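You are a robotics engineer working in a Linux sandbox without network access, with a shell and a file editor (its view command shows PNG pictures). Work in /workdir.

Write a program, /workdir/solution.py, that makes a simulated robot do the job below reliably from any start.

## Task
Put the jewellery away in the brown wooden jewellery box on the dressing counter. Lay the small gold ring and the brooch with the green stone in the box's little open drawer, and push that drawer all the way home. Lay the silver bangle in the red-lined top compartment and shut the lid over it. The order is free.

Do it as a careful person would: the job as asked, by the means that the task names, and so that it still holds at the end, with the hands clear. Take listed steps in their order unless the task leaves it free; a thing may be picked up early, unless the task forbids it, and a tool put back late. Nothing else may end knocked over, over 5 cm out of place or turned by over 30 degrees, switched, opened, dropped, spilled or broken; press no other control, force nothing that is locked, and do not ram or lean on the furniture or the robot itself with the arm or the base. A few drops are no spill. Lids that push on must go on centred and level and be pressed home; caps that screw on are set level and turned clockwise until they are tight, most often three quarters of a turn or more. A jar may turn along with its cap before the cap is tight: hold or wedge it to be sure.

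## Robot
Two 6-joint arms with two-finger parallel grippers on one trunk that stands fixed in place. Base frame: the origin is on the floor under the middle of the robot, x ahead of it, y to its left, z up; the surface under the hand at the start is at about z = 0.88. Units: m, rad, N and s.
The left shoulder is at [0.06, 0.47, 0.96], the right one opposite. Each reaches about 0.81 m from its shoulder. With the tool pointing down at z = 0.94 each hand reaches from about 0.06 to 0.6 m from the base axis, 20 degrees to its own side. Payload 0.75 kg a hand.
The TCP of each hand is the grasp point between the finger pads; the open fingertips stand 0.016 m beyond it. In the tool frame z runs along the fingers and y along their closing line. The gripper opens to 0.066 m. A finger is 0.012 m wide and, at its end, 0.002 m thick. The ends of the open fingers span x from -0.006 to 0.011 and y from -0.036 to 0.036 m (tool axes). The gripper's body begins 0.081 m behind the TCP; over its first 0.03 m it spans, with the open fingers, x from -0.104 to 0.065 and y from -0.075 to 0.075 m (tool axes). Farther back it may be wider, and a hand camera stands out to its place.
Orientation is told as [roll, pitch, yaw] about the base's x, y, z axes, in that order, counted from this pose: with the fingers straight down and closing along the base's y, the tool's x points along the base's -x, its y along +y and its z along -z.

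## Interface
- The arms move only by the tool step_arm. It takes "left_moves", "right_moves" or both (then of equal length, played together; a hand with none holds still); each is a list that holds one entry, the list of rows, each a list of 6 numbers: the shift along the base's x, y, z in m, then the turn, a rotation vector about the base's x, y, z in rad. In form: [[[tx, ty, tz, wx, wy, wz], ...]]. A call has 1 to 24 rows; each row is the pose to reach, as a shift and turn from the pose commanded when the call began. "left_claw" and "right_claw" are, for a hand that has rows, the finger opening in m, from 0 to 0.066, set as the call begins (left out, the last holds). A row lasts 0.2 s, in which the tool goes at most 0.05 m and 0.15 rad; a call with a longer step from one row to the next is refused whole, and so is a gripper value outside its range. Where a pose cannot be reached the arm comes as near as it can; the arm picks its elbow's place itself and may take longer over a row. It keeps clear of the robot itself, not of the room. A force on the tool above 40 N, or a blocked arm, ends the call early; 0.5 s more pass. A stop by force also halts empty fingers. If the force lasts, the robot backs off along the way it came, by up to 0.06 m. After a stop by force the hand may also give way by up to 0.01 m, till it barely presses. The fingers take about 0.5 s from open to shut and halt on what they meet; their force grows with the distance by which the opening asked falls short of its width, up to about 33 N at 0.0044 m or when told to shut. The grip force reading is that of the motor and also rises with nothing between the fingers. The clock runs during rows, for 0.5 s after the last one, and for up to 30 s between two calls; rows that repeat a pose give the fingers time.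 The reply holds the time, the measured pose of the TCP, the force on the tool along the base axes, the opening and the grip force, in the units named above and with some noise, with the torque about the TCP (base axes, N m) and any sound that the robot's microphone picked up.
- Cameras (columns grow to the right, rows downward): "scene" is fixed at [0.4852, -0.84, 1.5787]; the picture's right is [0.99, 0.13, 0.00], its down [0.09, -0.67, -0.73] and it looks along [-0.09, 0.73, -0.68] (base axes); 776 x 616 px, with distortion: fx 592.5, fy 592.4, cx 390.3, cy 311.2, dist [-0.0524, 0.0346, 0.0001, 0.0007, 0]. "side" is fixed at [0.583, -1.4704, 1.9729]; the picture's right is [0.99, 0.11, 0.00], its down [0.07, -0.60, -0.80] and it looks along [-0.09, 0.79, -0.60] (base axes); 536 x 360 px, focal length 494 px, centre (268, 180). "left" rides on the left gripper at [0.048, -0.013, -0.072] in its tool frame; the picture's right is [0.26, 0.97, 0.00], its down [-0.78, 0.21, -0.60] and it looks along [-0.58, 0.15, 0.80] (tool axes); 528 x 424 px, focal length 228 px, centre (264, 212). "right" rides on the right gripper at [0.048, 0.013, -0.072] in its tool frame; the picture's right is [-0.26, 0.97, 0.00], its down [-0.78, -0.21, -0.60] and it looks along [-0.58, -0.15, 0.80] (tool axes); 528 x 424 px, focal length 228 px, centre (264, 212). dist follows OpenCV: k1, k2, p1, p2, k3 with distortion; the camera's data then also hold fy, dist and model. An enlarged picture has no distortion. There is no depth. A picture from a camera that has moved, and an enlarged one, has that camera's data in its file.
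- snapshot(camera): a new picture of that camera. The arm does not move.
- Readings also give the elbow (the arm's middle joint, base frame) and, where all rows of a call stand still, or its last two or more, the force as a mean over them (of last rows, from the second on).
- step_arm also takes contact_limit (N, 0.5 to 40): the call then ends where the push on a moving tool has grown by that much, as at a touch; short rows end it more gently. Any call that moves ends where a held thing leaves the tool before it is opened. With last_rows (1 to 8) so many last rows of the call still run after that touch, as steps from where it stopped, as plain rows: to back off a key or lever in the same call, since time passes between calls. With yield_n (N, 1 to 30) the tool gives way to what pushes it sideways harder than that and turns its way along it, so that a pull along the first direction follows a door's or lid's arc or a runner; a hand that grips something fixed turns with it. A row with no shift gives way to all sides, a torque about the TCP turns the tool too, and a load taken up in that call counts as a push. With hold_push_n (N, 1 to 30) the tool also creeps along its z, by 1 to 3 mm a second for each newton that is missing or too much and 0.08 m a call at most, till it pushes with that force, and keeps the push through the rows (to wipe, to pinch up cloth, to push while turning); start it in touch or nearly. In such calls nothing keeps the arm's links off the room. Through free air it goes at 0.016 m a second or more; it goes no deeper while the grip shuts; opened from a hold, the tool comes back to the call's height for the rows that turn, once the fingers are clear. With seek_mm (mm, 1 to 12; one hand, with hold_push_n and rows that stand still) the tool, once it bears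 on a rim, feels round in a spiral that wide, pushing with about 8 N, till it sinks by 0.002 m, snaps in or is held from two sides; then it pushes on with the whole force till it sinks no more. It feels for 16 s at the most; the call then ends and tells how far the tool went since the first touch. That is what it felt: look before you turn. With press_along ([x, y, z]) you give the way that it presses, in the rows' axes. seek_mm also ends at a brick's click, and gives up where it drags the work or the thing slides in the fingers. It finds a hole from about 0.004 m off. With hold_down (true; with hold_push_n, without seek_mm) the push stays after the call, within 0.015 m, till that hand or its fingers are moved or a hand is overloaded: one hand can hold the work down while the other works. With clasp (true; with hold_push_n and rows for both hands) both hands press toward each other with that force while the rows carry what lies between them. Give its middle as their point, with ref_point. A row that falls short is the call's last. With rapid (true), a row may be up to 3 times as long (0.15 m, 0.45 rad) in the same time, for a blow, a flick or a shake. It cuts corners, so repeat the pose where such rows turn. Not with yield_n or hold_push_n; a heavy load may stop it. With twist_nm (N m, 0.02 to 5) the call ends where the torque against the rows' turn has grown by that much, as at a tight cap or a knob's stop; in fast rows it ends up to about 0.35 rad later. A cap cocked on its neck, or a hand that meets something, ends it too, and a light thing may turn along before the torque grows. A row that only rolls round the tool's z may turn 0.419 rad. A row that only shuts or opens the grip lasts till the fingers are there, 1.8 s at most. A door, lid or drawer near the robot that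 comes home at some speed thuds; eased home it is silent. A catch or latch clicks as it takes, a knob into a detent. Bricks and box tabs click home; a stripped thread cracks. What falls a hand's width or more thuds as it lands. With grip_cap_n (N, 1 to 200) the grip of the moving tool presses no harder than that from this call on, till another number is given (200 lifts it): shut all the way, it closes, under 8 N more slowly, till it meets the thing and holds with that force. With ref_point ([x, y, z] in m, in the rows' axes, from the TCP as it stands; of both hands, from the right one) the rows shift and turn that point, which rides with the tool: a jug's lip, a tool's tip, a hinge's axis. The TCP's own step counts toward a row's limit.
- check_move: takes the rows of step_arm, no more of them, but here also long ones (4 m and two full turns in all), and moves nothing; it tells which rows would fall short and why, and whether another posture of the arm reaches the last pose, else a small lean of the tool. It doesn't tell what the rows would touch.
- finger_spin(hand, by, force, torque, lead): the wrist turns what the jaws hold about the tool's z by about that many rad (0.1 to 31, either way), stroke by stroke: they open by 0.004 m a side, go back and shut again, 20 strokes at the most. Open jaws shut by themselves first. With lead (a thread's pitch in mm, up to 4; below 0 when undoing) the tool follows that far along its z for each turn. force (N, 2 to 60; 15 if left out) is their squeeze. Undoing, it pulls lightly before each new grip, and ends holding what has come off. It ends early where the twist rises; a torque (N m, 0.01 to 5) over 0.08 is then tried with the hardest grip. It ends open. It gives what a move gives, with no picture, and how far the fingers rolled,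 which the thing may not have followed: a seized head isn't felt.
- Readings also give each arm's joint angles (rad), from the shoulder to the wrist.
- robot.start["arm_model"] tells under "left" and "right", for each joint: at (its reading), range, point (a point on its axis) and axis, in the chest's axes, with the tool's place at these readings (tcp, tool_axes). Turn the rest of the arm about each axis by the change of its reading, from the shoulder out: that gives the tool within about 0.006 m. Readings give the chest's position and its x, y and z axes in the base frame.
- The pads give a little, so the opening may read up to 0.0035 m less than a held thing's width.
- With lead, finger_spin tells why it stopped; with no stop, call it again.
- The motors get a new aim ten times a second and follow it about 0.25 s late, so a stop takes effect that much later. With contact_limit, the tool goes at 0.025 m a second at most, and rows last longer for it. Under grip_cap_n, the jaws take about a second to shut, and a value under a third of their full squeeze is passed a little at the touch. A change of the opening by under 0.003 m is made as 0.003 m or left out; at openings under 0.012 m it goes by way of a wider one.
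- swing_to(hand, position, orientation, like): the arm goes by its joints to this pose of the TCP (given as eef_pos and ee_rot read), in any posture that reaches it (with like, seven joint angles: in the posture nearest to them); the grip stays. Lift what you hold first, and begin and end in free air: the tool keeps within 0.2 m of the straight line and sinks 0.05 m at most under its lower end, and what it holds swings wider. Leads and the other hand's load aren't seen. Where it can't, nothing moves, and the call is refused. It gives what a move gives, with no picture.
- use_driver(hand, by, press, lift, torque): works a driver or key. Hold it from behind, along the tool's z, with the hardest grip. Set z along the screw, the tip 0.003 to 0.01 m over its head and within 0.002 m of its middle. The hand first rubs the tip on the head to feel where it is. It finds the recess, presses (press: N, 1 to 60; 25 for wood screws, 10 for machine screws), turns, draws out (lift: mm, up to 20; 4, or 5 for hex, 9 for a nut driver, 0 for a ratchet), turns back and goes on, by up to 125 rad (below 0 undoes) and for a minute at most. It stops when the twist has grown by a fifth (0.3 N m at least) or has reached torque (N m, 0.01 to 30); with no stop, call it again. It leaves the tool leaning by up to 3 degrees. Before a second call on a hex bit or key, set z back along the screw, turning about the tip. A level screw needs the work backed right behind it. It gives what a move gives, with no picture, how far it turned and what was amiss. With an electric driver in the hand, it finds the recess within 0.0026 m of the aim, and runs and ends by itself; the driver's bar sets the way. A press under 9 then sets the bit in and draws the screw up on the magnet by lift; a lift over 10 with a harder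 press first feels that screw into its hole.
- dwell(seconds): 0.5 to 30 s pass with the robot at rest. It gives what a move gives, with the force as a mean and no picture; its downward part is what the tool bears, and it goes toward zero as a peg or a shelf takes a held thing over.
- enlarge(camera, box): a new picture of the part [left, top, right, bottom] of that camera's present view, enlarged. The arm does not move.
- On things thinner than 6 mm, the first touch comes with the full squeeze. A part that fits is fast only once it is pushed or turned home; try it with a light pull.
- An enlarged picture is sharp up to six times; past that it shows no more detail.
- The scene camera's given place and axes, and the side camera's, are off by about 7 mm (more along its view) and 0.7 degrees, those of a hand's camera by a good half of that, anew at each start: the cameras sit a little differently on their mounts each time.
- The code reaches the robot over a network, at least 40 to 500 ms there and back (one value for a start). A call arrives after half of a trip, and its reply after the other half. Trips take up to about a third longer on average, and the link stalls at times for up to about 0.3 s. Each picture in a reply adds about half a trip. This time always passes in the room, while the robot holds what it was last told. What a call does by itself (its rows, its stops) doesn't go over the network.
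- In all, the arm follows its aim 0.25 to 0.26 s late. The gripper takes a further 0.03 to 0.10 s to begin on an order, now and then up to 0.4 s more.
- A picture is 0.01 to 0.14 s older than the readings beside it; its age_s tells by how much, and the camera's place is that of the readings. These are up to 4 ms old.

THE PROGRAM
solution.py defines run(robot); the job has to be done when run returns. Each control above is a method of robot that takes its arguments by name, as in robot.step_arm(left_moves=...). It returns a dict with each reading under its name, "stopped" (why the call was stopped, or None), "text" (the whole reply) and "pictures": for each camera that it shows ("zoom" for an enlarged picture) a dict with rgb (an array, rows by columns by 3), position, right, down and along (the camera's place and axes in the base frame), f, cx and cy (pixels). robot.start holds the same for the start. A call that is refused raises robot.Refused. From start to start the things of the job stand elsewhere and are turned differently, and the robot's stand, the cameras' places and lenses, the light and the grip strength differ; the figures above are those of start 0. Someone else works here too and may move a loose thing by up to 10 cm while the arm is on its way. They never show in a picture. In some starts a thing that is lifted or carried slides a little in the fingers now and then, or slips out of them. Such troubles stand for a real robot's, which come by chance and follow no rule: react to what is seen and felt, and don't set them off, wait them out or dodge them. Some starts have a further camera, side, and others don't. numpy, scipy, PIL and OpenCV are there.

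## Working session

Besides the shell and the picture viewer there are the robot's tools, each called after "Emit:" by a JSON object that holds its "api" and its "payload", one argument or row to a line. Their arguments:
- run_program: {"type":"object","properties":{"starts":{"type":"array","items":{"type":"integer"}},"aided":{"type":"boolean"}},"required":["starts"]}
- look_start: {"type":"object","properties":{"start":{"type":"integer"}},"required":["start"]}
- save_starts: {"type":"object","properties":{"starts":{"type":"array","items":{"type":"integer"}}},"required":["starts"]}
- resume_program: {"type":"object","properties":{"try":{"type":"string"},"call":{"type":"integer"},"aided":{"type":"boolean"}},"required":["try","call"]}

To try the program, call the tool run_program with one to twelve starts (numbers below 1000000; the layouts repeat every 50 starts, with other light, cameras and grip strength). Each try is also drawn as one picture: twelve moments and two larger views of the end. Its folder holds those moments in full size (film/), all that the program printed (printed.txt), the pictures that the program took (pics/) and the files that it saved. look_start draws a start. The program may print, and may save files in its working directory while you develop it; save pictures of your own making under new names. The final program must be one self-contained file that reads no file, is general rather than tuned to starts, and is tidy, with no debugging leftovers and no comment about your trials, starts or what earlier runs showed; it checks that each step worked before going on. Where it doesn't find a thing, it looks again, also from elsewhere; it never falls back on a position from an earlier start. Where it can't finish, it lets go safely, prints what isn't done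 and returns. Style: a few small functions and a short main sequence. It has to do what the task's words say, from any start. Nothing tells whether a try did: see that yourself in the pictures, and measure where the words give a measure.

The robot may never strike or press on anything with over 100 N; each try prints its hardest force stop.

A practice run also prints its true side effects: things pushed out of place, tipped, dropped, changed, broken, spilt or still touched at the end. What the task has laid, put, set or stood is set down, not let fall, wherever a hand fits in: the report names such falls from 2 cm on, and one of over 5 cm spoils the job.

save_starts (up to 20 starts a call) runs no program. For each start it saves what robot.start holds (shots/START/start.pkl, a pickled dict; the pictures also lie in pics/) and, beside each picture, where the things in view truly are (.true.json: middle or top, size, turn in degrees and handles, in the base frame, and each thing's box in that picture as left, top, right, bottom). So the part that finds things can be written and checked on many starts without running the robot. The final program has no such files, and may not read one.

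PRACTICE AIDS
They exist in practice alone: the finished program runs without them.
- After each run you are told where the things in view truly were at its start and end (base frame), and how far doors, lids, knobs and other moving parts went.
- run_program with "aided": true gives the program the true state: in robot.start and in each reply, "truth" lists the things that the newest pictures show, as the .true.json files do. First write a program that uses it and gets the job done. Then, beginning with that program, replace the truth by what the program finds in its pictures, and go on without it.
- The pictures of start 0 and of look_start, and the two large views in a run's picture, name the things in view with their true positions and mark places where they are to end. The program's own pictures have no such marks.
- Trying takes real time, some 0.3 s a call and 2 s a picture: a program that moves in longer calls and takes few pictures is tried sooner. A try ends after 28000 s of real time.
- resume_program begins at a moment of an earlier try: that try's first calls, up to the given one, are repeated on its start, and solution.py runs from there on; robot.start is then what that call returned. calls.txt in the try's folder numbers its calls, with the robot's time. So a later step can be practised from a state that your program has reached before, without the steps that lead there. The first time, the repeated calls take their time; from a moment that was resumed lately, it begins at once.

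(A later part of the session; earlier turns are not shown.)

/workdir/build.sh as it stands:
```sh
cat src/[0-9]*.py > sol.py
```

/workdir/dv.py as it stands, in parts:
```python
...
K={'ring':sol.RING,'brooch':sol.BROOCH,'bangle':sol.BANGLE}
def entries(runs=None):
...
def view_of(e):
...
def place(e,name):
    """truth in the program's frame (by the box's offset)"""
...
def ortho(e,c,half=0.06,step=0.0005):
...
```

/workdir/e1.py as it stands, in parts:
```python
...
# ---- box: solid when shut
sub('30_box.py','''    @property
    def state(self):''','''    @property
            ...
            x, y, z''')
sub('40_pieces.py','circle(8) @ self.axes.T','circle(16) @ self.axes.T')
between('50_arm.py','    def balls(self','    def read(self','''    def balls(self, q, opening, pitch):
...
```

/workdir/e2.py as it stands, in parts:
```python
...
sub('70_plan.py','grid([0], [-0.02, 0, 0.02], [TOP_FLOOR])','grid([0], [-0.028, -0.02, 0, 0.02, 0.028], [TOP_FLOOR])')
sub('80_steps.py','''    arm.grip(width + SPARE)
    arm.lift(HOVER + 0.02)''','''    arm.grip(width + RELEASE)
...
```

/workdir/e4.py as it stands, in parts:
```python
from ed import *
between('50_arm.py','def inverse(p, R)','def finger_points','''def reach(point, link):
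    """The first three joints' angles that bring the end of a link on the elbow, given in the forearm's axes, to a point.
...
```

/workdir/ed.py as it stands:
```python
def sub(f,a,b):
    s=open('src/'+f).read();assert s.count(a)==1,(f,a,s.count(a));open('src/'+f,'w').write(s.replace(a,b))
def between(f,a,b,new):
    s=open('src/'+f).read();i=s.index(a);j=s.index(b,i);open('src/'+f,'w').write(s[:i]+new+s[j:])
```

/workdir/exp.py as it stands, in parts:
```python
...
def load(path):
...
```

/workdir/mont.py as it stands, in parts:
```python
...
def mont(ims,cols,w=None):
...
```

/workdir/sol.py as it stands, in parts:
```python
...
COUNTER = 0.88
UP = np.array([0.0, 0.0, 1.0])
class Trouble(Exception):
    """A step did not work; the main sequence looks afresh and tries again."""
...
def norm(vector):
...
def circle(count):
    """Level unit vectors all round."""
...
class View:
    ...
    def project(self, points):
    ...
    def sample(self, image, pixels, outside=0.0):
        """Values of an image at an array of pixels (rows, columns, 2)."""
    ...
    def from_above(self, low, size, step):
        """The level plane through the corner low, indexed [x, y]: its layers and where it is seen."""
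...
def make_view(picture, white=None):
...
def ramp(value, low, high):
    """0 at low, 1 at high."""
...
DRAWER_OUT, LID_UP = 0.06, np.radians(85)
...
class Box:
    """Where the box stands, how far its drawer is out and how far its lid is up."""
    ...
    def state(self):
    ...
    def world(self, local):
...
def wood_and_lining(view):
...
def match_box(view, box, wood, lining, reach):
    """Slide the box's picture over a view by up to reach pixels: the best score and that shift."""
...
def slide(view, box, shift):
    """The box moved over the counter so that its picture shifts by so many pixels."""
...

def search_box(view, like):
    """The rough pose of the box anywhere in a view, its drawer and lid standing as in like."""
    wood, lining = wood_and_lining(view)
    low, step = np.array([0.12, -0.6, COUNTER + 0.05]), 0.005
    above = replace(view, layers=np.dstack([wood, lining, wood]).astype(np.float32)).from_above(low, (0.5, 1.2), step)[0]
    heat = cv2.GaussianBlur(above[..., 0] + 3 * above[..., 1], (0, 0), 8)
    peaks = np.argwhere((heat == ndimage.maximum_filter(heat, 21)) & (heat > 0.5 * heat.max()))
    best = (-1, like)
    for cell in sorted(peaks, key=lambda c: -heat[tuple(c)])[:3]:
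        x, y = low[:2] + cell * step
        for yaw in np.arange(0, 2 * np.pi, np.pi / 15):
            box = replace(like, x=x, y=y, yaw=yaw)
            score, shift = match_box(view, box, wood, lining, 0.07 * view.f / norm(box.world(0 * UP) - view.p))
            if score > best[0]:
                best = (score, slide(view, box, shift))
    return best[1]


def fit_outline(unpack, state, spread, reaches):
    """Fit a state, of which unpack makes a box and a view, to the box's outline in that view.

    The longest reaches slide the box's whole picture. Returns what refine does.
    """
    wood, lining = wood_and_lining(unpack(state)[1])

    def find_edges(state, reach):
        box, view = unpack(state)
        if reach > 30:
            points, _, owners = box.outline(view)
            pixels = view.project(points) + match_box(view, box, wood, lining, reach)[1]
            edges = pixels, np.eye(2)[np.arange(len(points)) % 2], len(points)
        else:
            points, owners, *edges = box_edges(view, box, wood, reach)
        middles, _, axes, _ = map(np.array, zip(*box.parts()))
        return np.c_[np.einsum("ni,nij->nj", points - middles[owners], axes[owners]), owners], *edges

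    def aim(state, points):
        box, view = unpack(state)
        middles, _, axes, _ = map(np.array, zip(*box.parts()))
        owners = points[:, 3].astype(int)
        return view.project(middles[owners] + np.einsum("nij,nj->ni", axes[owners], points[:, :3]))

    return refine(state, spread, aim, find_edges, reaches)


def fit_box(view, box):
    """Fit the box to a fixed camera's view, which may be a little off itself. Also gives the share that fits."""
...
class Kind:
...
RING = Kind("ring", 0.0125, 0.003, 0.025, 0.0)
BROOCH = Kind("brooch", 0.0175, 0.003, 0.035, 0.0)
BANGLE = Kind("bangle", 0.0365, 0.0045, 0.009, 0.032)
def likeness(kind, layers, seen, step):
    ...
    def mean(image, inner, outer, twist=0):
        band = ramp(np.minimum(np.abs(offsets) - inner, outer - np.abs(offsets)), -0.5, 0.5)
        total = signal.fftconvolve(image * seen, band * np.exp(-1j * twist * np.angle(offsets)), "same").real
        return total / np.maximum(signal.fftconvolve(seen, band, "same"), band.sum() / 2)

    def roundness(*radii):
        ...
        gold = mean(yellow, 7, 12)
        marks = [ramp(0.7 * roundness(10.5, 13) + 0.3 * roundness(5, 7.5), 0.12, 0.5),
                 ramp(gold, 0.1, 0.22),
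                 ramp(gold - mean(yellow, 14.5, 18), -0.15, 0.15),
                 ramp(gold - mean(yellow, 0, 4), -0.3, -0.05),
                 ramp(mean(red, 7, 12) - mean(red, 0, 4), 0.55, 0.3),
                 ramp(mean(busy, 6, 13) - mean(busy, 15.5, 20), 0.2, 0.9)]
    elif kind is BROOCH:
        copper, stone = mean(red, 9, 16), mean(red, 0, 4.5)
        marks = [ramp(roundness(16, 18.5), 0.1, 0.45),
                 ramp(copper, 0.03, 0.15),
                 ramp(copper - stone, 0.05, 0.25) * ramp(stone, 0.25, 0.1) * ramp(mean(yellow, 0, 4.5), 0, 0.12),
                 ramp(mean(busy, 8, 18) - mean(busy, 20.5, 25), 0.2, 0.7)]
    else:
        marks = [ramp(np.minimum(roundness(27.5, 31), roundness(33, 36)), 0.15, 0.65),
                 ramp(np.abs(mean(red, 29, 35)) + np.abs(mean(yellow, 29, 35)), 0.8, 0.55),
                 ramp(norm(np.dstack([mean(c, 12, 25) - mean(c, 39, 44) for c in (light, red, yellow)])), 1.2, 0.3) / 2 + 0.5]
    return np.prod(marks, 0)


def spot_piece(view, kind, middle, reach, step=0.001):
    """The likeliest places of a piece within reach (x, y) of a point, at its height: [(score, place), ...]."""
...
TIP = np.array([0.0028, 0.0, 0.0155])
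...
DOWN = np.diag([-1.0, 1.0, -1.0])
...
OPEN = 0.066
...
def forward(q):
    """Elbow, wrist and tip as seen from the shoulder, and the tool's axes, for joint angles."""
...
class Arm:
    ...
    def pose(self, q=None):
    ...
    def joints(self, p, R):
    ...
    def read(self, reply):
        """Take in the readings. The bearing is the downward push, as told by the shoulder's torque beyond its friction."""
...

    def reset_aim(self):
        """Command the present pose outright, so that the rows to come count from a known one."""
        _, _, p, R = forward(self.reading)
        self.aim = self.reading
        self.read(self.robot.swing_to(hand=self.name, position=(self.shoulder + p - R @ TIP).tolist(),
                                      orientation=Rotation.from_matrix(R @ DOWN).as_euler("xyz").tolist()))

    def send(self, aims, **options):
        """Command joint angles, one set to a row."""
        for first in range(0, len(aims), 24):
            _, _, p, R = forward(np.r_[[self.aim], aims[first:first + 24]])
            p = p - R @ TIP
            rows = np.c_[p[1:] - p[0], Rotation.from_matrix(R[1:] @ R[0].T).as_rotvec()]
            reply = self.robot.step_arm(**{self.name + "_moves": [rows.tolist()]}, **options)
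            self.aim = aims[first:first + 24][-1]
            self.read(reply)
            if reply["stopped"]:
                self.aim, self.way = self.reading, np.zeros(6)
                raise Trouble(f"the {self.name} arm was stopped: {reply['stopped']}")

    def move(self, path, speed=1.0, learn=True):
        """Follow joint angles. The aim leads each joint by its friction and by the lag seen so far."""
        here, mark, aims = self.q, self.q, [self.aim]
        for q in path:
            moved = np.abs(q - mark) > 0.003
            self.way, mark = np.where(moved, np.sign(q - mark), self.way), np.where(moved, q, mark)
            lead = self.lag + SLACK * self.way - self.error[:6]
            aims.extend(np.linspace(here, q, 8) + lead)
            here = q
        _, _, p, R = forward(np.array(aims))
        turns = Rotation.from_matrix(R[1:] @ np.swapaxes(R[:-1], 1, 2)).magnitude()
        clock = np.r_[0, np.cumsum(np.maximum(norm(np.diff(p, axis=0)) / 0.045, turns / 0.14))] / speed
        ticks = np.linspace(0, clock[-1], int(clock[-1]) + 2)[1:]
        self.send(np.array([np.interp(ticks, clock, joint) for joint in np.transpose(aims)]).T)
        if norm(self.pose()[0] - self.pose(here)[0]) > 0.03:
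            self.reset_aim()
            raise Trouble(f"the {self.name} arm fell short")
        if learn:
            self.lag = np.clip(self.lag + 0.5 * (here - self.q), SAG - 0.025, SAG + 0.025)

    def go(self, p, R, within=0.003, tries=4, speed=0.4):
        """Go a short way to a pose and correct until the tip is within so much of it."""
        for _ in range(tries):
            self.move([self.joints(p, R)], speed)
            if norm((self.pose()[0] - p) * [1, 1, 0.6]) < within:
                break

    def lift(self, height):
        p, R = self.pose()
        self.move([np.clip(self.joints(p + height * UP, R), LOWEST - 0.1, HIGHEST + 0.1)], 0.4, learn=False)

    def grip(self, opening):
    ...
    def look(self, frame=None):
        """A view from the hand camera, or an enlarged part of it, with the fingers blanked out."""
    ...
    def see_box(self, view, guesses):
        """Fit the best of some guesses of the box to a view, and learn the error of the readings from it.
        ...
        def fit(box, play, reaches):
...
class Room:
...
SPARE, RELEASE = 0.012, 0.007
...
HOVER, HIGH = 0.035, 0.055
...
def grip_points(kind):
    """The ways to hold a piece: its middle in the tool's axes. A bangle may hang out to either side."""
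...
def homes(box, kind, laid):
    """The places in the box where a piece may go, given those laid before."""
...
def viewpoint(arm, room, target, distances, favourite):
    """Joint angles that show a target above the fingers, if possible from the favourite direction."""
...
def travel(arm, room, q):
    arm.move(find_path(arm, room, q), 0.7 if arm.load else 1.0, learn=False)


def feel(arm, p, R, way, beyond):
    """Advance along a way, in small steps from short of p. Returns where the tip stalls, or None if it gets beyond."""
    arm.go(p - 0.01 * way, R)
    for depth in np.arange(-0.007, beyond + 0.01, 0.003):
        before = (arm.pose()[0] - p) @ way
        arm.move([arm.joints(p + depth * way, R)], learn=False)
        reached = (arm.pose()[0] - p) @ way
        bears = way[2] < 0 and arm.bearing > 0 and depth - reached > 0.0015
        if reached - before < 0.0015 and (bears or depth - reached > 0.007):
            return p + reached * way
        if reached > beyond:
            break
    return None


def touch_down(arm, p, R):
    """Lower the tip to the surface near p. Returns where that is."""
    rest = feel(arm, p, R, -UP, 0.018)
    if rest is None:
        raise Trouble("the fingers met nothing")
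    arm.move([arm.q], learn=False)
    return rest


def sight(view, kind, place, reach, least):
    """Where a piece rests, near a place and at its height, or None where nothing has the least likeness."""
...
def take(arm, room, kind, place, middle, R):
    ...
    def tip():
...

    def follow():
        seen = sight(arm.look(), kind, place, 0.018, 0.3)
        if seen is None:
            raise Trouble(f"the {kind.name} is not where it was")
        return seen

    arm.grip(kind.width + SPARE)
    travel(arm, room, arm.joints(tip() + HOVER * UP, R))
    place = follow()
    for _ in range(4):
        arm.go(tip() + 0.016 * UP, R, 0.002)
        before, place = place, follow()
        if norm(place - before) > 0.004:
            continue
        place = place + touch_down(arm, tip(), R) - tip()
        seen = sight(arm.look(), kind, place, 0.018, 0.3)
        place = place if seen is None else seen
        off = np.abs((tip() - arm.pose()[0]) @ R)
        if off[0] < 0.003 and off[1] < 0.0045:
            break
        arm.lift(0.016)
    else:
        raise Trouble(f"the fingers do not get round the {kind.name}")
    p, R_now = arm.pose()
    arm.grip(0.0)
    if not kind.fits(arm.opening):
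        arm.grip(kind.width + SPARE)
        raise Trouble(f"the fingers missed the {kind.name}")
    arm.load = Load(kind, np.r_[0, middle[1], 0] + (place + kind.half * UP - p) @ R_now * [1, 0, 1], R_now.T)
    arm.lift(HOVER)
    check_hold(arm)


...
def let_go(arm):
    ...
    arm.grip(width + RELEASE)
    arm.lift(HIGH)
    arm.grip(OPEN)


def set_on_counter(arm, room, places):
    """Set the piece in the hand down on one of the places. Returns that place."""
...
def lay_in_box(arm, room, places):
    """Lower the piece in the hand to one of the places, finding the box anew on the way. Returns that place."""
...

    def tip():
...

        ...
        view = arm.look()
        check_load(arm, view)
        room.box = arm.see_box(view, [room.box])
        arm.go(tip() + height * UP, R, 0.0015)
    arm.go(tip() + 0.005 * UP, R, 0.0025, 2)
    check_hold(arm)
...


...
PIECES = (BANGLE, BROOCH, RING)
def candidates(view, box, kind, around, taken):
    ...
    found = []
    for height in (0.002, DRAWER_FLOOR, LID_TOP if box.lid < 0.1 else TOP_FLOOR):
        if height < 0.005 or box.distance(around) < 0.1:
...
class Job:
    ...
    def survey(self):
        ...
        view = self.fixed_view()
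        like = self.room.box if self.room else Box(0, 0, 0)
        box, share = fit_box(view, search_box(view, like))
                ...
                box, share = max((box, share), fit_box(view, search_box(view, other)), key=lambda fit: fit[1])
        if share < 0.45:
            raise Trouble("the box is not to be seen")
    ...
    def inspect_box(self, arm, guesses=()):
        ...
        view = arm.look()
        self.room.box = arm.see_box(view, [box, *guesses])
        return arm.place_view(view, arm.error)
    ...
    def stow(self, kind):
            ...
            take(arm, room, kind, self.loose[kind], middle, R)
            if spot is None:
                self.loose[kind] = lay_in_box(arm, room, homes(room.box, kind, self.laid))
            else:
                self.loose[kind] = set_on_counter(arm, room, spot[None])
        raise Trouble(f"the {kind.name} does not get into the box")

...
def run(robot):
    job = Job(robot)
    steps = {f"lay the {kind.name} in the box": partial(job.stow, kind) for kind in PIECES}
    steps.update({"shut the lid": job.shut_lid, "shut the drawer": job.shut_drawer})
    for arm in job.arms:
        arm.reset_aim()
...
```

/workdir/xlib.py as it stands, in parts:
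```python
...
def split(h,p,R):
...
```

View /workdir/v/p.png

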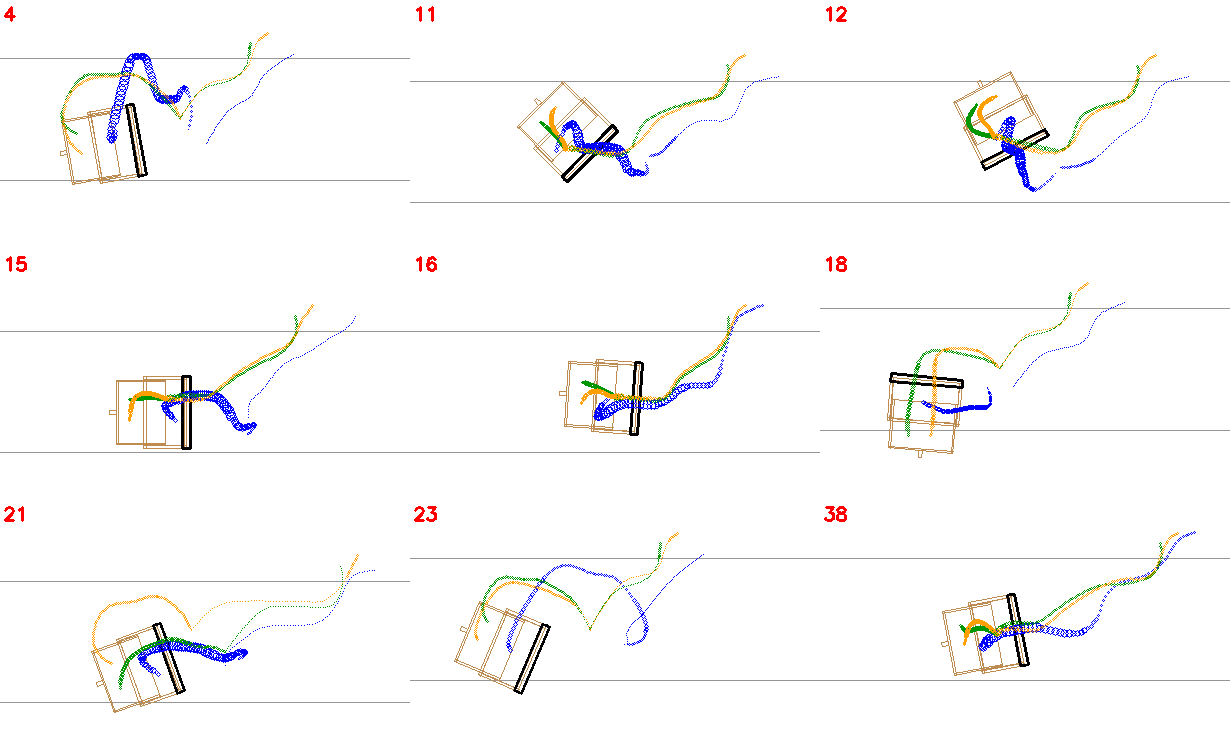

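```bash
cd /workdir && python3 - <<'E'
import pickle,numpy as np
np.set_printoptions(precision=0,suppress=True,linewidth=200)
L=pickle.load(open('/tmp/a.pk','rb'))
for e in L:
    if e['tag']==(15,'view') and e['gap'][e['far']].min()<0.01:
        print(e['arm'],e['box']);print(e['gap'][::5]*1e3);print(e['gb'][::5]*1e3);print(e['tip'][::15]*1e3);print(e['q'][[0,-1]]*100)
E
```

```text
Traceback (most recent call last):
  File "<stdin>", line 5, in <module>
ValueError: zero-size array to reduction operation minimum which has no identity
```

```bash
cd /workdir && python3 - <<'E'
import pickle,numpy as np
np.set_printoptions(precision=0,suppress=True,linewidth=200)
L=pickle.load(open('/tmp/a.pk','rb'))
for e in L:
    if e['tag']==(15,'view') and e['far'].any() and e['gap'][e['far']].min()<0.01:
        print(e['arm'],e['box']*100);print(e['gap'][::5]*1e3);print(e['gb'][::5]*1e3);print(e['tip'][::25]*1e3);print(e['q'][[0,-1]]*100)
E
```

```text
left [  29.    3. -471.    6.  148.]
[-4. -3. -4. -1.  2.  5.  7. 10. 13. 17. 20. 24. 26. 28. 30. 32. 35. 37. 39. 42. 45. 48. 51. 55. 58. 58. 58. 58. 58. 58.]
[-4. -3. -4. -1.  2.  5.  7. 10. 13. 17. 20. 24. 26. 28. 30. 32. 35. 37. 39. 42. 45. 48. 51. 55. 58. 58. 58. 58. 58. 58.]
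[[ 268.    9.  988.]
 [ 252.   24. 1027.]
 [ 249.   39. 1050.]
 [ 263.   53. 1053.]
 [ 277.   68. 1055.]
 [ 280.   84. 1066.]]
[[-122.   30.  160.   28.   61.  249.]
 [-110.   14.  138.   11.  122.  252.]]
```

```bash
cd /workdir && cat > t27.py <<'E'
"""radial edge profiles of pieces in take looks"""
from dv import *
from sol import *
np.set_printoptions(precision=1,suppress=True,linewidth=200)
def profile(view,kind,mid,radii):
    ways=circle(72);px=view.project(mid+ways[:,None]*radii[:,None])
    L=view.sample(cv2.GaussianBlur(view.layers*np.float32([.5,1,1]),(0,0),1),px);seen=view.sample(view.clear,px)>.99
    g=norm(np.gradient(L,radii*1e3,axis=1));g=g**2/(g**2+.06**2)
    return (g*seen).sum(0)/np.maximum(seen.sum(0),10)
takes=[];cur=[]
for e in entries(['011']):
    if 'take' in e['by']: cur.append(e)
    elif cur: takes.append(cur);cur=[]
out={k:[] for k in K}
for t in takes:
    contact=[e for e in t if 'follow' not in e['by']]
    if not contact: continue
    e=contact[-1];p,R=e['tip'];w=e['opening'];kind=min(K.values(),key=lambda k:abs(k.width+.012-w))
    z=p[2]-0.0015
    best=max([f for m in grip_points(kind) for f in spot_piece(view_of(e),kind,np.r_[(p+R@m)[:2],z+kind.half],(.015,.015))[:1]],key=lambda f:f[0],default=None)
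    if best is None or best[0]<.4: continue
    for h in t:
        v=view_of(h);f=spot_piece(v,kind,best[1],(.012,.012))
        if not f: continue
        radii=np.arange(.35,1.35,.01)*kind.radius
        out[kind.name].append((h['run'][9:],h['n'],(h['tip'][0][2]-p[2])*1e3,profile(v,kind,f[0][1],radii),h,f[0],best[1]))
ims=[]
for k,o in out.items():
    o.sort(key=lambda x:x[2]);a=np.array([x[3] for x in o]);im=cv2.resize(np.uint8(np.clip(a,0,1)*255),None,fx=4,fy=8,interpolation=0);im=cv2.cvtColor(im,cv2.COLOR_GRAY2BGR)
    cv2.line(im,(65*4+2,0),(65*4+2,999),(0,0,255))
    for i,x in enumerate(o): cv2.putText(im,'%s:%d %d'%x[:3],(0,i*8+8),0,.28,(0,255,255))
    ims.append(np.pad(im,((0,max(0,440-len(im))),(0,6),(0,0)))[:440]);print(k,len(o))
cv2.imwrite('v/p.png',np.hstack(ims));pickle.dump(out,open('/tmp/takes.pk','wb'))
E
python3 t27.py
```

```text
ring 40
brooch 37
bangle 51
```

View /workdir/v/p.png

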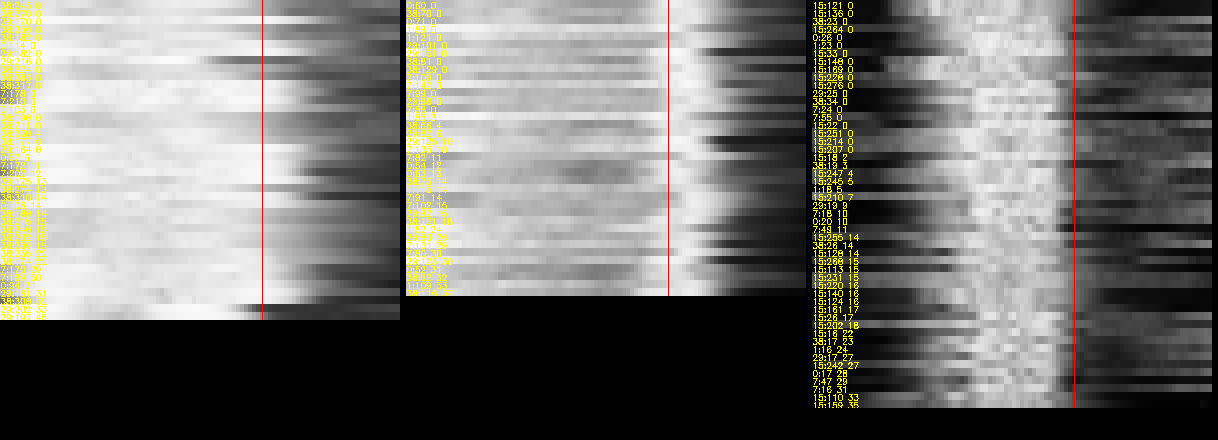

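```bash
cd /workdir && for s in 0 1 7 15 29 38; do echo "== $s"; grep -E 'TAKE|feel off|LAY|HOLD|DRAWER' runs/011_start$s/trace.txt | awk '{ if ($3=="TAKE") printf "\n T%s %s %s%s%s:", substr($4,1,1),$5,$(NF-4),"/",$NF; else if ($3=="LAY") printf " | L%s:", substr($4,1,1); else if ($3=="HOLD"||$3=="DRAWER") printf "\n %s:",$3; else printf " %s",$NF }' | head -12; echo; done; sed -n '/^10[89] \|^11[0-9] \|^12[0-9] \|^13[0-6] /p' runs/011_start15/trace.txt | grep -v ' mv ' | cut -c1-150 | head -20
```

```text
== 0

 Tr bangle 150/22): 4.1] | Lr:
 Tr brooch 105/-7): 3.] 0.8] | Lr:
 Tr ring -45/-22): 4.2] 0.2] | Lr:
 HOLD: -1.1]
 DRAWER: None
== 1

 Tr bangle -45/0): 8.] | Lr: 4.4]
 Tl bangle 150/15): 1.3] | Ll:
 Tr brooch 150/15): 9.9] | Lr: 6.6]
 Tl brooch -75/-8): -0.6] | Ll:
 Tl brooch 165/-7):
 Tl brooch 165/-7):
 Tl brooch 165/-7):
 Tl brooch 165/-7):
 Tl brooch 165/-7):
== 7

 Tr bangle -135/7): 3.8] | Lr: 2.9]
 Tl bangle 150/15): 4.1] | Ll:
 Tr brooch 45/-15): 4.6] -0.4] 0.4] | Lr: 3.8]
 Tl brooch -135/7): 2.7] | Ll:
 Tr ring 165/15): 4.5] | Lr: 3.4]
 Tl ring -165/7): 1.5] | Ll:
 HOLD: 1.3]
 DRAWER: None
== 15

 Tr bangle -135/0): 13.] 0.1] | Lr: 10.2]
 Tl bangle 135/30):
 Tl bangle 135/22): 2.2] | Ll: | Ll: 0.5]
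 Tl bangle -135/-30): -1.] 0.2] -0.3]
 Tl bangle -135/-30): -0.9] | Ll:
 Tr bangle 75/-30): 11.] 0.2]
 Tr bangle 45/-30): 12.8] -0.1] 0.2] | Lr: | Lr: 8.7]
== 29

 Tr bangle 150/7): 6.7] | Lr: 3.9]
 Tl bangle -165/15): 6.7] | Ll:
 Tr brooch 60/-8): 6.8] -0.] | Lr: 4.3]
 Tl brooch -150/15): 4.7] | Ll:
 Tr ring 15/-7): 7.] 0.3] | Lr:
 Tl ring 180/22): -16.]
 Tl ring -120/-15):
 Tl ring -60/-15):
 Tl ring -135/-22):
 Tl ring -45/-15): None
== 38

 Tr bangle 135/30): 11.5] -0.] | Lr:
 Tr brooch -45/-15): 10.4] -0.1] | Lr: | Lr: 1.8]
 Tr brooch 75/-7): -0.1] | Lr:
 Tr ring 60/-45):
 Tr ring 60/-45): 9.] 0.2] -0.1] 0.3]
 Tr ring 60/-45): 9.1] 0.1] 0.2] 0.1] | Lr: 2.9]
 Tl ring -0/7): 1.1] | Ll:
 HOLD: 5.8]
 DRAWER: None
110 180.2   sight bangle [0.6 2.1 0. ] [(0.67, [390, 252, 886])] T [388. 259. 884.] tilt 0 
113 182.3   sight bangle [-1.1 -1.7  0. ] [(0.74, [389, 251, 886])] T [388. 259. 884.] tilt 0 
119 187.0   feel off [ 0.  0. -1.]
121 187.7   sight bangle [0.9 5.3 0. ] [(0.54, [390, 256, 886])] T [388. 259. 884.] tilt 0 
124 189.6   sight bangle [-0.5 -5.3  0. ] [(0.74, [389, 251, 886])] T [388. 259. 884.] tilt 0 
128 192.0   sight bangle [-0.1 -1.   0. ] [(0.73, [389, 250, 886])] T [388. 259. 884.] tilt 0 
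134 196.9   feel off [0.  0.  0.2]
136 197.8   sight bangle [0.3 5.8 0. ] [(0.59, [390, 256, 886])] T [388. 259. 884.] tilt 0 
```

```bash
cd /workdir && cat det3.py; cat > t28.py <<'E'
from dv import *
ims=[]
for e in entries(['011_start1.']):
    t=e['truth'].get('brooch')
    if 'brooch' in e['fresh'] and t.get('tilt',0)>90 and len(ims)<7:
        c=place(e,'brooch');im=ortho(e,c,.04,.04/90);cv2.putText(im,'%d %.2f'%(e['n'],np.linalg.norm(c-e['p'])),(2,12),0,0.42,(0,255,0),1);ims.append(im)
for e in entries(['011_start15.']):
    if e['n'] in (60,64,65,66,67,68,69,70,71,72,73,74,75) and 'bangle' in e['fresh'] and len(ims)<14:
        c=place(e,'bangle');im=ortho(e,c,.06,.06/90);cv2.putText(im,'%d %.2f'%(e['n'],np.linalg.norm(c-e['p'])),(2,12),0,0.42,(0,255,0),1);ims.append(im)
cv2.imwrite('v/o.png',mont(ims,7))
E
python3 t28.py; grep -E 'sight bangle None|cand bangle' runs/011_start15/trace.txt | cut -c1-150 | head; grep -E 'sight brooch|cand brooch' runs/011_start1/trace.txt | tail -8 | cut -c1-150
```

```text
import dv,sol,numpy as np,sys,time
from sol import norm
res={}
for e in dv.entries(sys.argv[1:]):
    if e['run']=='009_start0' and e['n']>150: continue
    by=e['by'];ctx='held' if e['load'] else 'take' if 'take' in by else 'find' if 'find' in by else None
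    if not ctx: continue
    v=dv.view_of(e)
    for name,k in dv.K.items():
        t=dv.place(e,name)
        if ctx=='held' and name!=e['load'][0]: continue
        if ctx=='take' and norm((t-e['tip'][0])[:2])>k.offset+0.02: continue
        if ctx=='find' and (name not in e['fresh'] or norm(t-e['p'])>.3): continue
        f=sol.spot_piece(v,k,t,(.02,.02) if ctx!='find' else (.1,.1))
        ok=[x for x in f if norm(x[1]-t)<.018];bad=[x[0] for x in f if not ok or x is not ok[0]]
        res.setdefault((ctx,name),[]).append('%s:%d %.2f/%.2f%s'%(e['run'][9:],e['n'],ok[0][0] if ok else 0,max(bad+[0]),((ok[0][1]-t)[:2]*1e3).round().astype(int) if ok else ''))
for k in sorted(res): print(k,' '.join(res[k]))
 12  19.3   cand bangle [(0.98, [505, -372, 882]), (0.15, [489, -256, 882])] T [ 510. -360.  888.]
 45  55.5   cand bangle [(0.57, [264, -127, 882])] T [ 265. -116.  884.]
 54  77.5   sight bangle None [(0.23, [263, -125, 886])] T [ 265. -116.  884.] tilt 0 
 61  95.2   cand bangle [(0.6, [261, -127, 882])] T [ 265. -116.  884.]
106 172.2   cand bangle [(0.54, [389, 248, 882])] T [388. 259. 884.]
155 221.1   cand bangle [(0.61, [389, 249, 882])] T [388. 259. 884.]
197 282.5   cand bangle [(0.85, [317, 47, 958])] T [315.  59. 962.]
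237 330.8   cand bangle [(0.89, [316, 52, 958])] T [313.  63. 962.]
294 539.0   cand brooch [] T [287.  22. 883.]
297 543.6   cand brooch [] T [287.  22. 883.]
300 547.1   cand brooch [] T [287.  22. 883.]
304 554.7   cand brooch [] T [287.  22. 883.]
307 557.9   cand brooch [] T [287.  22. 883.]
310 561.1   cand brooch [(0.51, [291, 14, 882])] T [287.  22. 883.]
311 561.1   sight brooch [ 1.  -0.5  0. ] [(0.5, [292, 14, 885])] T [287.  22. 883.] tilt 180 
316 577.7   sight brooch None [] T [287.  22. 883.] tilt 180 
```

View /workdir/v/o.png

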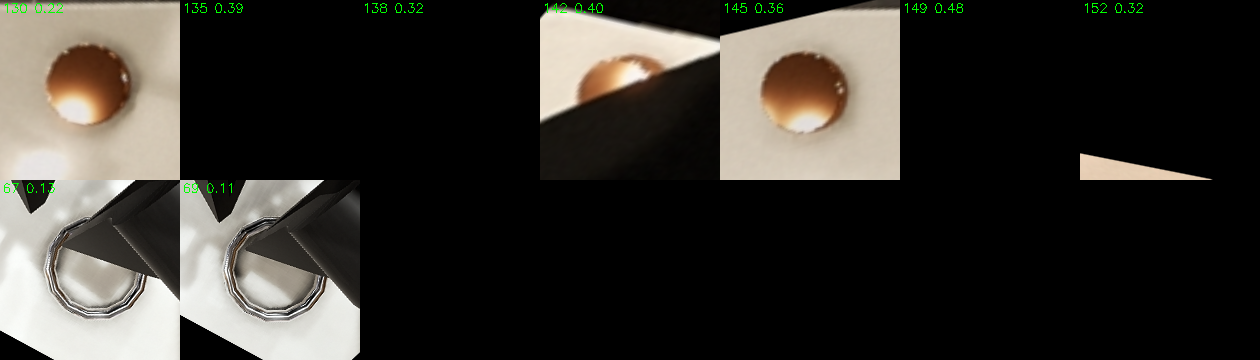

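```bash
cd /workdir && cat > e6.py <<'E'
from ed import *
between('40_pieces.py','        copper, stone = mean(red, 9, 16)','    else:\n        marks = [ramp(np.minimum(round','''        copper, stone, around = mean(red, 9, 16), mean(red, 0, 4.5), mean(busy, 20.5, 25)
        face = (ramp(copper - stone, 0.05, 0.25) * ramp(stone, 0.25, 0.1) * ramp(mean(yellow, 0, 4.5), 0, 0.12)
                * ramp(mean(busy, 8, 18) - around, 0.2, 0.7))
        back = (ramp(mean(red, 0, 14), 0.1, 0.22) * ramp(mean(yellow, 0, 14), 0.12, 0.25)
                * ramp(mean(busy, 15.5, 18.5) - around, 0.2, 0.7))
        marks = [ramp(roundness(16, 18.5), 0.1, 0.45), ramp(copper, 0.03, 0.15), np.maximum(face, 0.8 * back)]
''')
sub('40_pieces.py','band.sum() / 2)','band.sum() / 3)')
E
python3 e6.py && sh build.sh && cat > det4.py <<'E'
import dv,sol,numpy as np,sys,pickle
from sol import norm
res={}
for e in dv.entries(sys.argv[1:]):
    if e['run']=='009_start0' and e['n']>150: continue
    by=e['by'];ctx='held' if e['load'] else 'take' if 'take' in by else 'find' if 'find' in by else None
    if not ctx: continue
    v=dv.view_of(e)
    for name,k in dv.K.items():
        t=dv.place(e,name)
        if ctx=='held' and name!=e['load'][0]: continue
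        if ctx=='take' and norm((t-e['tip'][0])[:2])>k.offset+0.02: continue
        px=v.project(t);inview=name in e['fresh'] and norm(t-e['p'])<.3 and v.sample(v.clear,px[None,None])[0,0]>.5
        if ctx=='find' and not inview:
            mid=e['p']+e['R'][:,2]*(0.885-e['p'][2])/e['R'][2,2]
            if norm(mid-e['p'])<.35 and e['pic']['f']<300: res.setdefault(('absent',name),[]).append((0,max([x[0] for x in sol.spot_piece(v,k,mid,(.13,.13)) if norm(x[1]-t)>.03]+[0]),'%s:%d'%(e['run'][9:],e['n'])))
            continue
        if ctx=='take': t=np.r_[t[:2],t[2]+0.006]
        f=sol.spot_piece(v,k,t,(.02,.02) if ctx!='find' else (.1,.1))
        ok=[x for x in f if norm(x[1]-t)<.022];bad=[x[0] for x in f if not ok or x is not ok[0]]
        res.setdefault((ctx,name+('-down' if e['truth'][name].get('tilt',0)>150 and name=='brooch' else '')),[]).append((ok[0][0] if ok else 0,max(bad+[0]),'%s:%d'%(e['run'][9:],e['n'])))
for k,r in sorted(res.items()):
    print(*k,len(r),'med %.2f'%np.median([x[0] for x in r]),'low',*['%.2f@%s'%(x[0],x[2]) for x in sorted(r)[:5]]*(k[0]!='absent'),'| false',*['%.2f@%s'%(x[1],x[2]) for x in sorted(r,key=lambda x:-x[1])[:3]])
E
python3 det4.py
```

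```text
absent bangle 69 med 0.00 low | false 0.76@7:124 0.55@29:9 0.50@1:103
absent brooch 79 med 0.00 low | false 0.78@14:73 0.78@0:21 0.65@38:231
absent ring 75 med 0.00 low | false 0.57@1:269 0.53@1:231 0.52@1:193
find bangle 86 med 0.87 low 0.00@38:112 0.00@22:215 0.00@15:106 0.00@15:155 0.00@15:107 | false 0.94@15:238 0.93@15:198 0.92@15:191
find brooch 56 med 0.99 low 0.26@38:150 0.51@29:146 0.55@38:336 0.57@29:152 0.62@29:153 | false 0.79@7:77 0.77@0:49 0.76@38:59
find brooch-down 15 med 0.80 low 0.80@1:130 0.80@1:310 0.80@1:282 0.80@1:244 0.80@1:168 | false 0.37@1:282 0.34@1:244 0.29@1:168
find ring 74 med 0.98 low 0.24@22:205 0.37@22:211 0.39@0:143 0.41@0:132 0.42@0:128 | false 0.35@0:133 0.26@22:211 0.24@7:227
held bangle 22 med 0.69 low 0.00@15:174 0.00@15:179 0.54@15:280 0.55@15:285 0.58@29:60 | false 0.38@15:179 0.34@15:174 0.16@15:84
held brooch 16 med 0.74 low 0.37@29:137 0.48@14:62 0.56@0:77 0.65@22:121 0.65@0:73 | false 0.33@38:89 0.25@38:86 0.20@38:138
held ring 12 med 0.70 low 0.55@0:118 0.55@0:119 0.59@0:114 0.63@7:218 0.64@0:124 | false 0.43@0:119 0.30@38:321 0.22@38:324
take bangle 60 med 0.75 low 0.00@15:220 0.00@15:231 0.35@15:54 0.45@1:56 0.50@15:76 | false 0.83@15:231 0.83@15:220 0.18@14:15
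take brooch 49 med 1.00 low 0.77@38:70 0.84@38:81 0.94@1:82 0.94@1:89 0.96@38:66 | false 0.80@14:47 0.80@14:56 0.80@14:50
take brooch-down 5 med 0.80 low 0.80@1:275 0.80@1:316 0.80@1:237 0.80@1:161 0.80@1:199 | false 0.00@1:161 0.00@1:199 0.00@1:237
take ring 63 med 0.98 low 0.53@38:164 0.55@38:243 0.56@38:182 0.56@38:256 0.57@38:283 | false 0.06@0:103 0.00@0:92 0.00@0:94
```

```bash
cd /workdir && cat > t29.py <<'E'
from dv import *
from sol import norm
want=[a.split(',') for a in sys.argv[1:]];ims=[]
for e in entries():
  for name,tag in want:
    if '%s:%d'%(e['run'][9:],e['n'])!=tag: continue
    v=view_of(e);t=place(e,name);k=K[name];mid=e['p']+e['R'][:,2]*(0.885-e['p'][2])/e['R'][2,2]
    f=[x for x in sol.spot_piece(v,k,mid,(.13,.13)) if norm(x[1]-t)>.025]
    if not f: continue
    im=ortho(e,f[0][1],.05,.05/90);cv2.circle(im,(90,90),int(k.radius/.05*90),(255,0,0),1);cv2.putText(im,'%s %s %.2f'%(name,tag,f[0][0]),(2,12),0,0.42,(0,255,0),1);ims.append(im)
cv2.imwrite('v/o.png',mont(ims,7))
E
python3 t29.py bangle,7:124 bangle,29:9 bangle,1:103 brooch,14:73 brooch,0:21 brooch,38:231 brooch,7:77 brooch,0:49 brooch,38:59 ring,1:269 ring,1:231 brooch,14:47
```

```text
(no output)
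```

View /workdir/v/o.png

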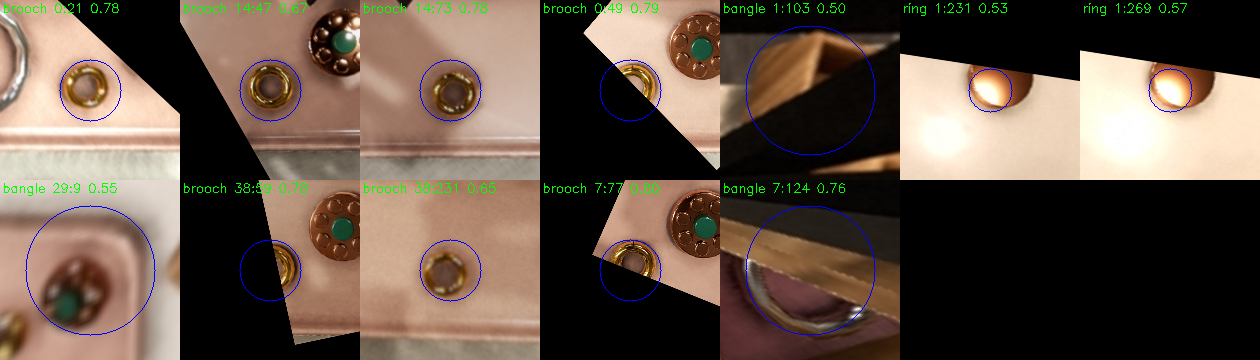

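```bash
cd /workdir && cat > e7.py <<'E'
from ed import *
sub('40_pieces.py','* ramp(mean(busy, 15.5, 18.5) - around, 0.2, 0.7))','* ramp(mean(busy, 15.5, 18.5) - np.maximum(around, mean(busy, 5, 13) - 0.3), 0.2, 0.7))')
sub('40_pieces.py','band.sum() / 3)','band.sum() / 2.5)')
E
python3 e7.py && sh build.sh && python3 det4.py | cut -c1-170
```

```text
absent bangle 69 med 0.00 low | false 0.58@7:124 0.45@38:58 0.44@0:57
absent brooch 79 med 0.00 low | false 0.37@15:61 0.34@15:155 0.31@0:139
absent ring 75 med 0.00 low | false 0.57@1:269 0.53@1:231 0.52@1:193
find bangle 86 med 0.87 low 0.00@38:112 0.00@22:215 0.00@15:106 0.00@15:155 0.00@15:107 | false 0.94@15:238 0.93@15:198 0.92@15:191
find brooch 56 med 0.99 low 0.26@38:150 0.39@29:146 0.55@38:336 0.57@29:152 0.59@29:153 | false 0.58@1:78 0.57@7:76 0.43@14:44
find brooch-down 15 med 0.80 low 0.80@1:130 0.80@1:310 0.80@1:231 0.80@1:311 0.80@1:269 | false 0.11@1:130 0.11@1:282 0.09@1:244
find ring 74 med 0.98 low 0.24@22:205 0.37@22:211 0.39@0:143 0.41@0:132 0.42@0:128 | false 0.26@22:211 0.22@7:227 0.20@0:12
held bangle 22 med 0.69 low 0.00@15:179 0.00@15:174 0.54@15:280 0.55@15:285 0.56@29:60 | false 0.34@15:174 0.28@15:179 0.09@15:84
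held brooch 16 med 0.74 low 0.37@29:137 0.48@14:62 0.56@0:77 0.65@22:121 0.65@0:73 | false 0.19@0:77 0.15@38:86 0.14@38:89
held ring 12 med 0.68 low 0.55@0:118 0.55@0:119 0.59@0:114 0.60@14:101 0.63@7:218 | false 0.26@0:119 0.18@22:197 0.16@0:124
take bangle 60 med 0.75 low 0.00@15:220 0.00@15:231 0.27@15:54 0.38@1:56 0.46@15:76 | false 0.83@15:231 0.83@15:220 0.11@14:15
take brooch 49 med 1.00 low 0.77@38:70 0.84@38:81 0.94@1:82 0.94@1:89 0.96@38:66 | false 0.59@22:81 0.35@7:88 0.25@29:101
take brooch-down 5 med 0.80 low 0.80@1:161 0.80@1:275 0.80@1:316 0.80@1:199 0.80@1:237 | false 0.00@1:161 0.00@1:199 0.00@1:237
take ring 63 med 0.98 low 0.53@38:164 0.55@38:243 0.56@38:182 0.56@38:256 0.57@38:283 | false 0.00@0:92 0.00@0:94 0.00@0:100
```

```bash
cd /workdir && cat > e8.py <<'E'
from ed import *
between('50_arm.py','    def reset_aim','    def send','''    def reset_aim(self):
        """Command the present pose outright, so that the rows to come count from a known one."""
        self.aim = self.reading + self.lag
        _, _, p, R = forward(self.aim)
        self.read(self.robot.swing_to(hand=self.name, position=(self.shoulder + p - R @ TIP).tolist(),
                                      orientation=Rotation.from_matrix(R @ DOWN).as_euler("xyz").tolist()))

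''')
sub('50_arm.py','        if learn:\n','        if learn and self.bearing < 0:\n')
between('50_arm.py','    def go(self','    def lift','''    def go(self, p, R, within=0.003, tries=4):
        """Go a short way to a pose and correct until the tip is within so much of it, or rests on something."""
        for _ in range(tries):
            self.move([self.joints(p, R)], 0.4)
            miss = norm((self.pose()[0] - p) * [1, 1, 0.6])
            if self.bearing > 0 and miss > 0.007:
                raise Trouble(f"something is in the {self.name} hand's way")
            if self.bearing > 0 or miss < within:
                break

''')
sub('80_steps.py','0.7 if arm.load else 1.0','0.6 if arm.load else 1.0')
sub('80_steps.py','rest = feel(arm, p, R, -UP, 0.018)','rest = feel(arm, p + 0.003 * UP, R, -UP, 0.018)')
sub('80_steps.py','''def feel(arm''','''def view_from(arm, room, target, distances, favourite):
    travel(arm, room, viewpoint(arm, room, target, distances, favourite))
    arm.grip(OPEN)
    return arm.look()


def feel(arm''')
between('80_steps.py','    def follow():','    p, R_now = arm.pose()','''    def follow():
        seen = sight(arm.look(), kind, place, 0.018, 0.22)
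        if seen is None:
            raise Trouble(f"the {kind.name} is not where it was")
        return seen

    arm.grip(kind.width + SPARE)
    travel(arm, room, arm.joints(tip() + HOVER * UP, R))
    place = follow()
    for _ in range(3):
        arm.go(tip() + 0.018 * UP, R, 0.002)
        before, place = place, follow()
        if norm(place - before) < 0.004:
            break
    for _ in range(4):
        place = place + touch_down(arm, tip(), R) - tip()
        place = follow()
        off = np.abs((tip() - arm.pose()[0]) @ R)
        if off[0] < 0.003 + 0.1 * kind.offset and off[1] < 0.0045:
            break
        arm.lift(0.016)
    else:
        raise Trouble(f"the fingers do not get round the {kind.name}")
''')
sub('80_steps.py','''    arm.lift(HIGH)
    arm.grip(OPEN)
''','''    arm.lift(HIGH)
''')
sub('80_steps.py','''        room.box = arm.see_box(view, [room.box])
        arm.go(tip() + height''','''        before, room.box = room.box, arm.see_box(view, [room.box])
        if (np.abs(room.box.state - before.state) > [0.02, 0.02, 0.15, 0.01, 0.2]).any():
            raise Trouble("the box is not as it was")
        arm.go(tip() + height''')
sub('80_steps.py','arm.go(tip() + 0.005 * UP, R, 0.0025, 2)','arm.go(tip() + 0.006 * UP, R, 0.0025, 2)')
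# survey
between('30_box.py','def search_box','def fit_outline','''def search_box(view, like, swing):
    """The rough pose of the box anywhere in a view: turned by up to swing against like, with its drawer and lid."""
    wood, lining = wood_and_lining(view)
    low, step = np.array([0.12, -0.6, COUNTER + 0.05]), 0.005
    above = replace(view, layers=np.dstack([wood, lining, wood]).astype(np.float32)).from_above(low, (0.5, 1.2), step)[0]
    heat = cv2.GaussianBlur(above[..., 0] + 3 * above[..., 1], (0, 0), 8)
    peaks = np.argwhere((heat == ndimage.maximum_filter(heat, 21)) & (heat > 0.5 * heat.max()))
    best = (-1, like)
    for cell in sorted(peaks, key=lambda c: -heat[tuple(c)])[:3]:
        x, y = low[:2] + cell * step
        for yaw in like.yaw + np.linspace(-swing, swing, 2 * int(swing / 0.2) + 1):
            box = replace(like, x=x, y=y, yaw=yaw)
            score, shift = match_box(view, box, wood, lining, 0.07 * view.f / norm(box.world(0 * UP) - view.p))
            if score > best[0]:
                best = (score, slide(view, box, shift))
    return best[1]


''')
between('90_main.py','        like = self.room.box if','        if share < 0.45','''        if self.room:
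            box = self.room.box
            likes = [box, replace(box, lid=0.0), replace(box, lid=LID_UP), replace(box, drawer=0.03)]
            guesses = likes + [search_box(view, like, 0.61) for like in likes]
        else:
            guesses = [search_box(view, Box(0, 0, 0), np.pi)]
        box, share = max((fit_box(view, guess) for guess in guesses), key=lambda fit: fit[1])
''')
between('90_main.py','        arm.grip(OPEN)\n        travel(arm, self.room, viewpoint(arm, self.room, box','        self.room.box = arm.see_box(view, [box','''        view = view_from(arm, self.room, box.world([0.03, 0, 0.04]), (0.26, 0.33, 0.4), box.axes @ [0.2, 0, 0.98])
''')
sub('90_main.py','''        arm.grip(OPEN)
        travel(arm, self.room, viewpoint(arm, self.room, place, (0.2, 0.26, 0.34), toward / norm(toward)))
        return arm, arm.look()''','''        return arm, view_from(arm, self.room, place, (0.2, 0.26, 0.34), toward / norm(toward))''')
sub('90_main.py','''            if spot is None:
                self.loose[kind] = lay_in_box(arm, room, homes(room.box, kind, self.laid))
            else:
                self.loose[kind] = set_on_counter(arm, room, spot[None])
''','''            places = homes(room.box, kind, self.laid) if spot is None else spot[None]
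            self.loose[kind] = (lay_in_box if places[0, 2] > COUNTER else set_on_counter)(arm, room, places)
''')
sub('90_main.py','''                arm.lift(HOVER)
            if arm.load and''','''                arm.lift(HOVER)
                arm.reset_aim()
            if arm.load and''')
sub('90_main.py','''    steps = {f"lay the {kind.name} in the box": partial(job.stow, kind) for kind in PIECES}
    steps.update({"shut the lid": job.shut_lid, "shut the drawer": job.shut_drawer})
''','''    steps = {"lay the bangle in the top": partial(job.stow, BANGLE),
             "shut the lid": job.shut_lid,
             "lay the brooch in the drawer": partial(job.stow, BROOCH),
             "lay the ring in the drawer": partial(job.stow, RING),
             "shut the drawer": job.shut_drawer}
''')
sub('90_main.py','LID_TOP if box.lid < 0.1 else','LID_TOP if box.covered else')
E
python3 e8.py && sh build.sh && python3 -c "import sol"
cat > t30.py <<'E'
from t4 import load
from sol import *
for s in range(0,40,3):
    d,T=load(s);v=make_view(d['pictures']['scene']);b,sh=fit_box(v,search_box(v,Box(0,0,0),np.pi));t=T['jewel box']
    print(s,'%.2f'%sh,np.round((b.state[:2]-t['top'][:2])*1e3),round((np.degrees(b.yaw)-t['yaw']+90+180)%360-180,1),end=' | ')
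E
python3 t30.py
```

```text
0 0.93 [  6. -21.] -0.0 | 3 0.96 [ 5. -5.] 0.6 | 6 0.94 [-11.  -8.] 0.7 | 9 0.89 [ 5. -0.] -0.2 | 12 0.76 [ 4. 25.] -1.3 | 15 0.87 [  2. -13.] 0.0 | 18 0.11 [-110.   12.] 155.4 | 21 0.92 [ 1. -2.] 0.5 | 24 0.89 [-10. -13.] 0.5 | 27 0.90 [-0. -8.] -0.5 | 30 0.88 [2. 4.] -0.0 | 33 0.90 [ 5. 17.] -0.5 | 36 0.84 [8. 1.] -0.5 | 39 0.94 [ 14. -11.] -0.0 | 
```

```bash
cd /workdir && cat > e9.py <<'E'
from ed import *
sub('80_steps.py','''        place = follow()
        off =''','''        seen = sight(arm.look(), kind, place, 0.018, 0.22)
        place = place if seen is None else seen
        off =''')
E
python3 e9.py && sh build.sh && python3 -c "import sol" && cmp devsol.py solution.py
```

```text
(no output)
```

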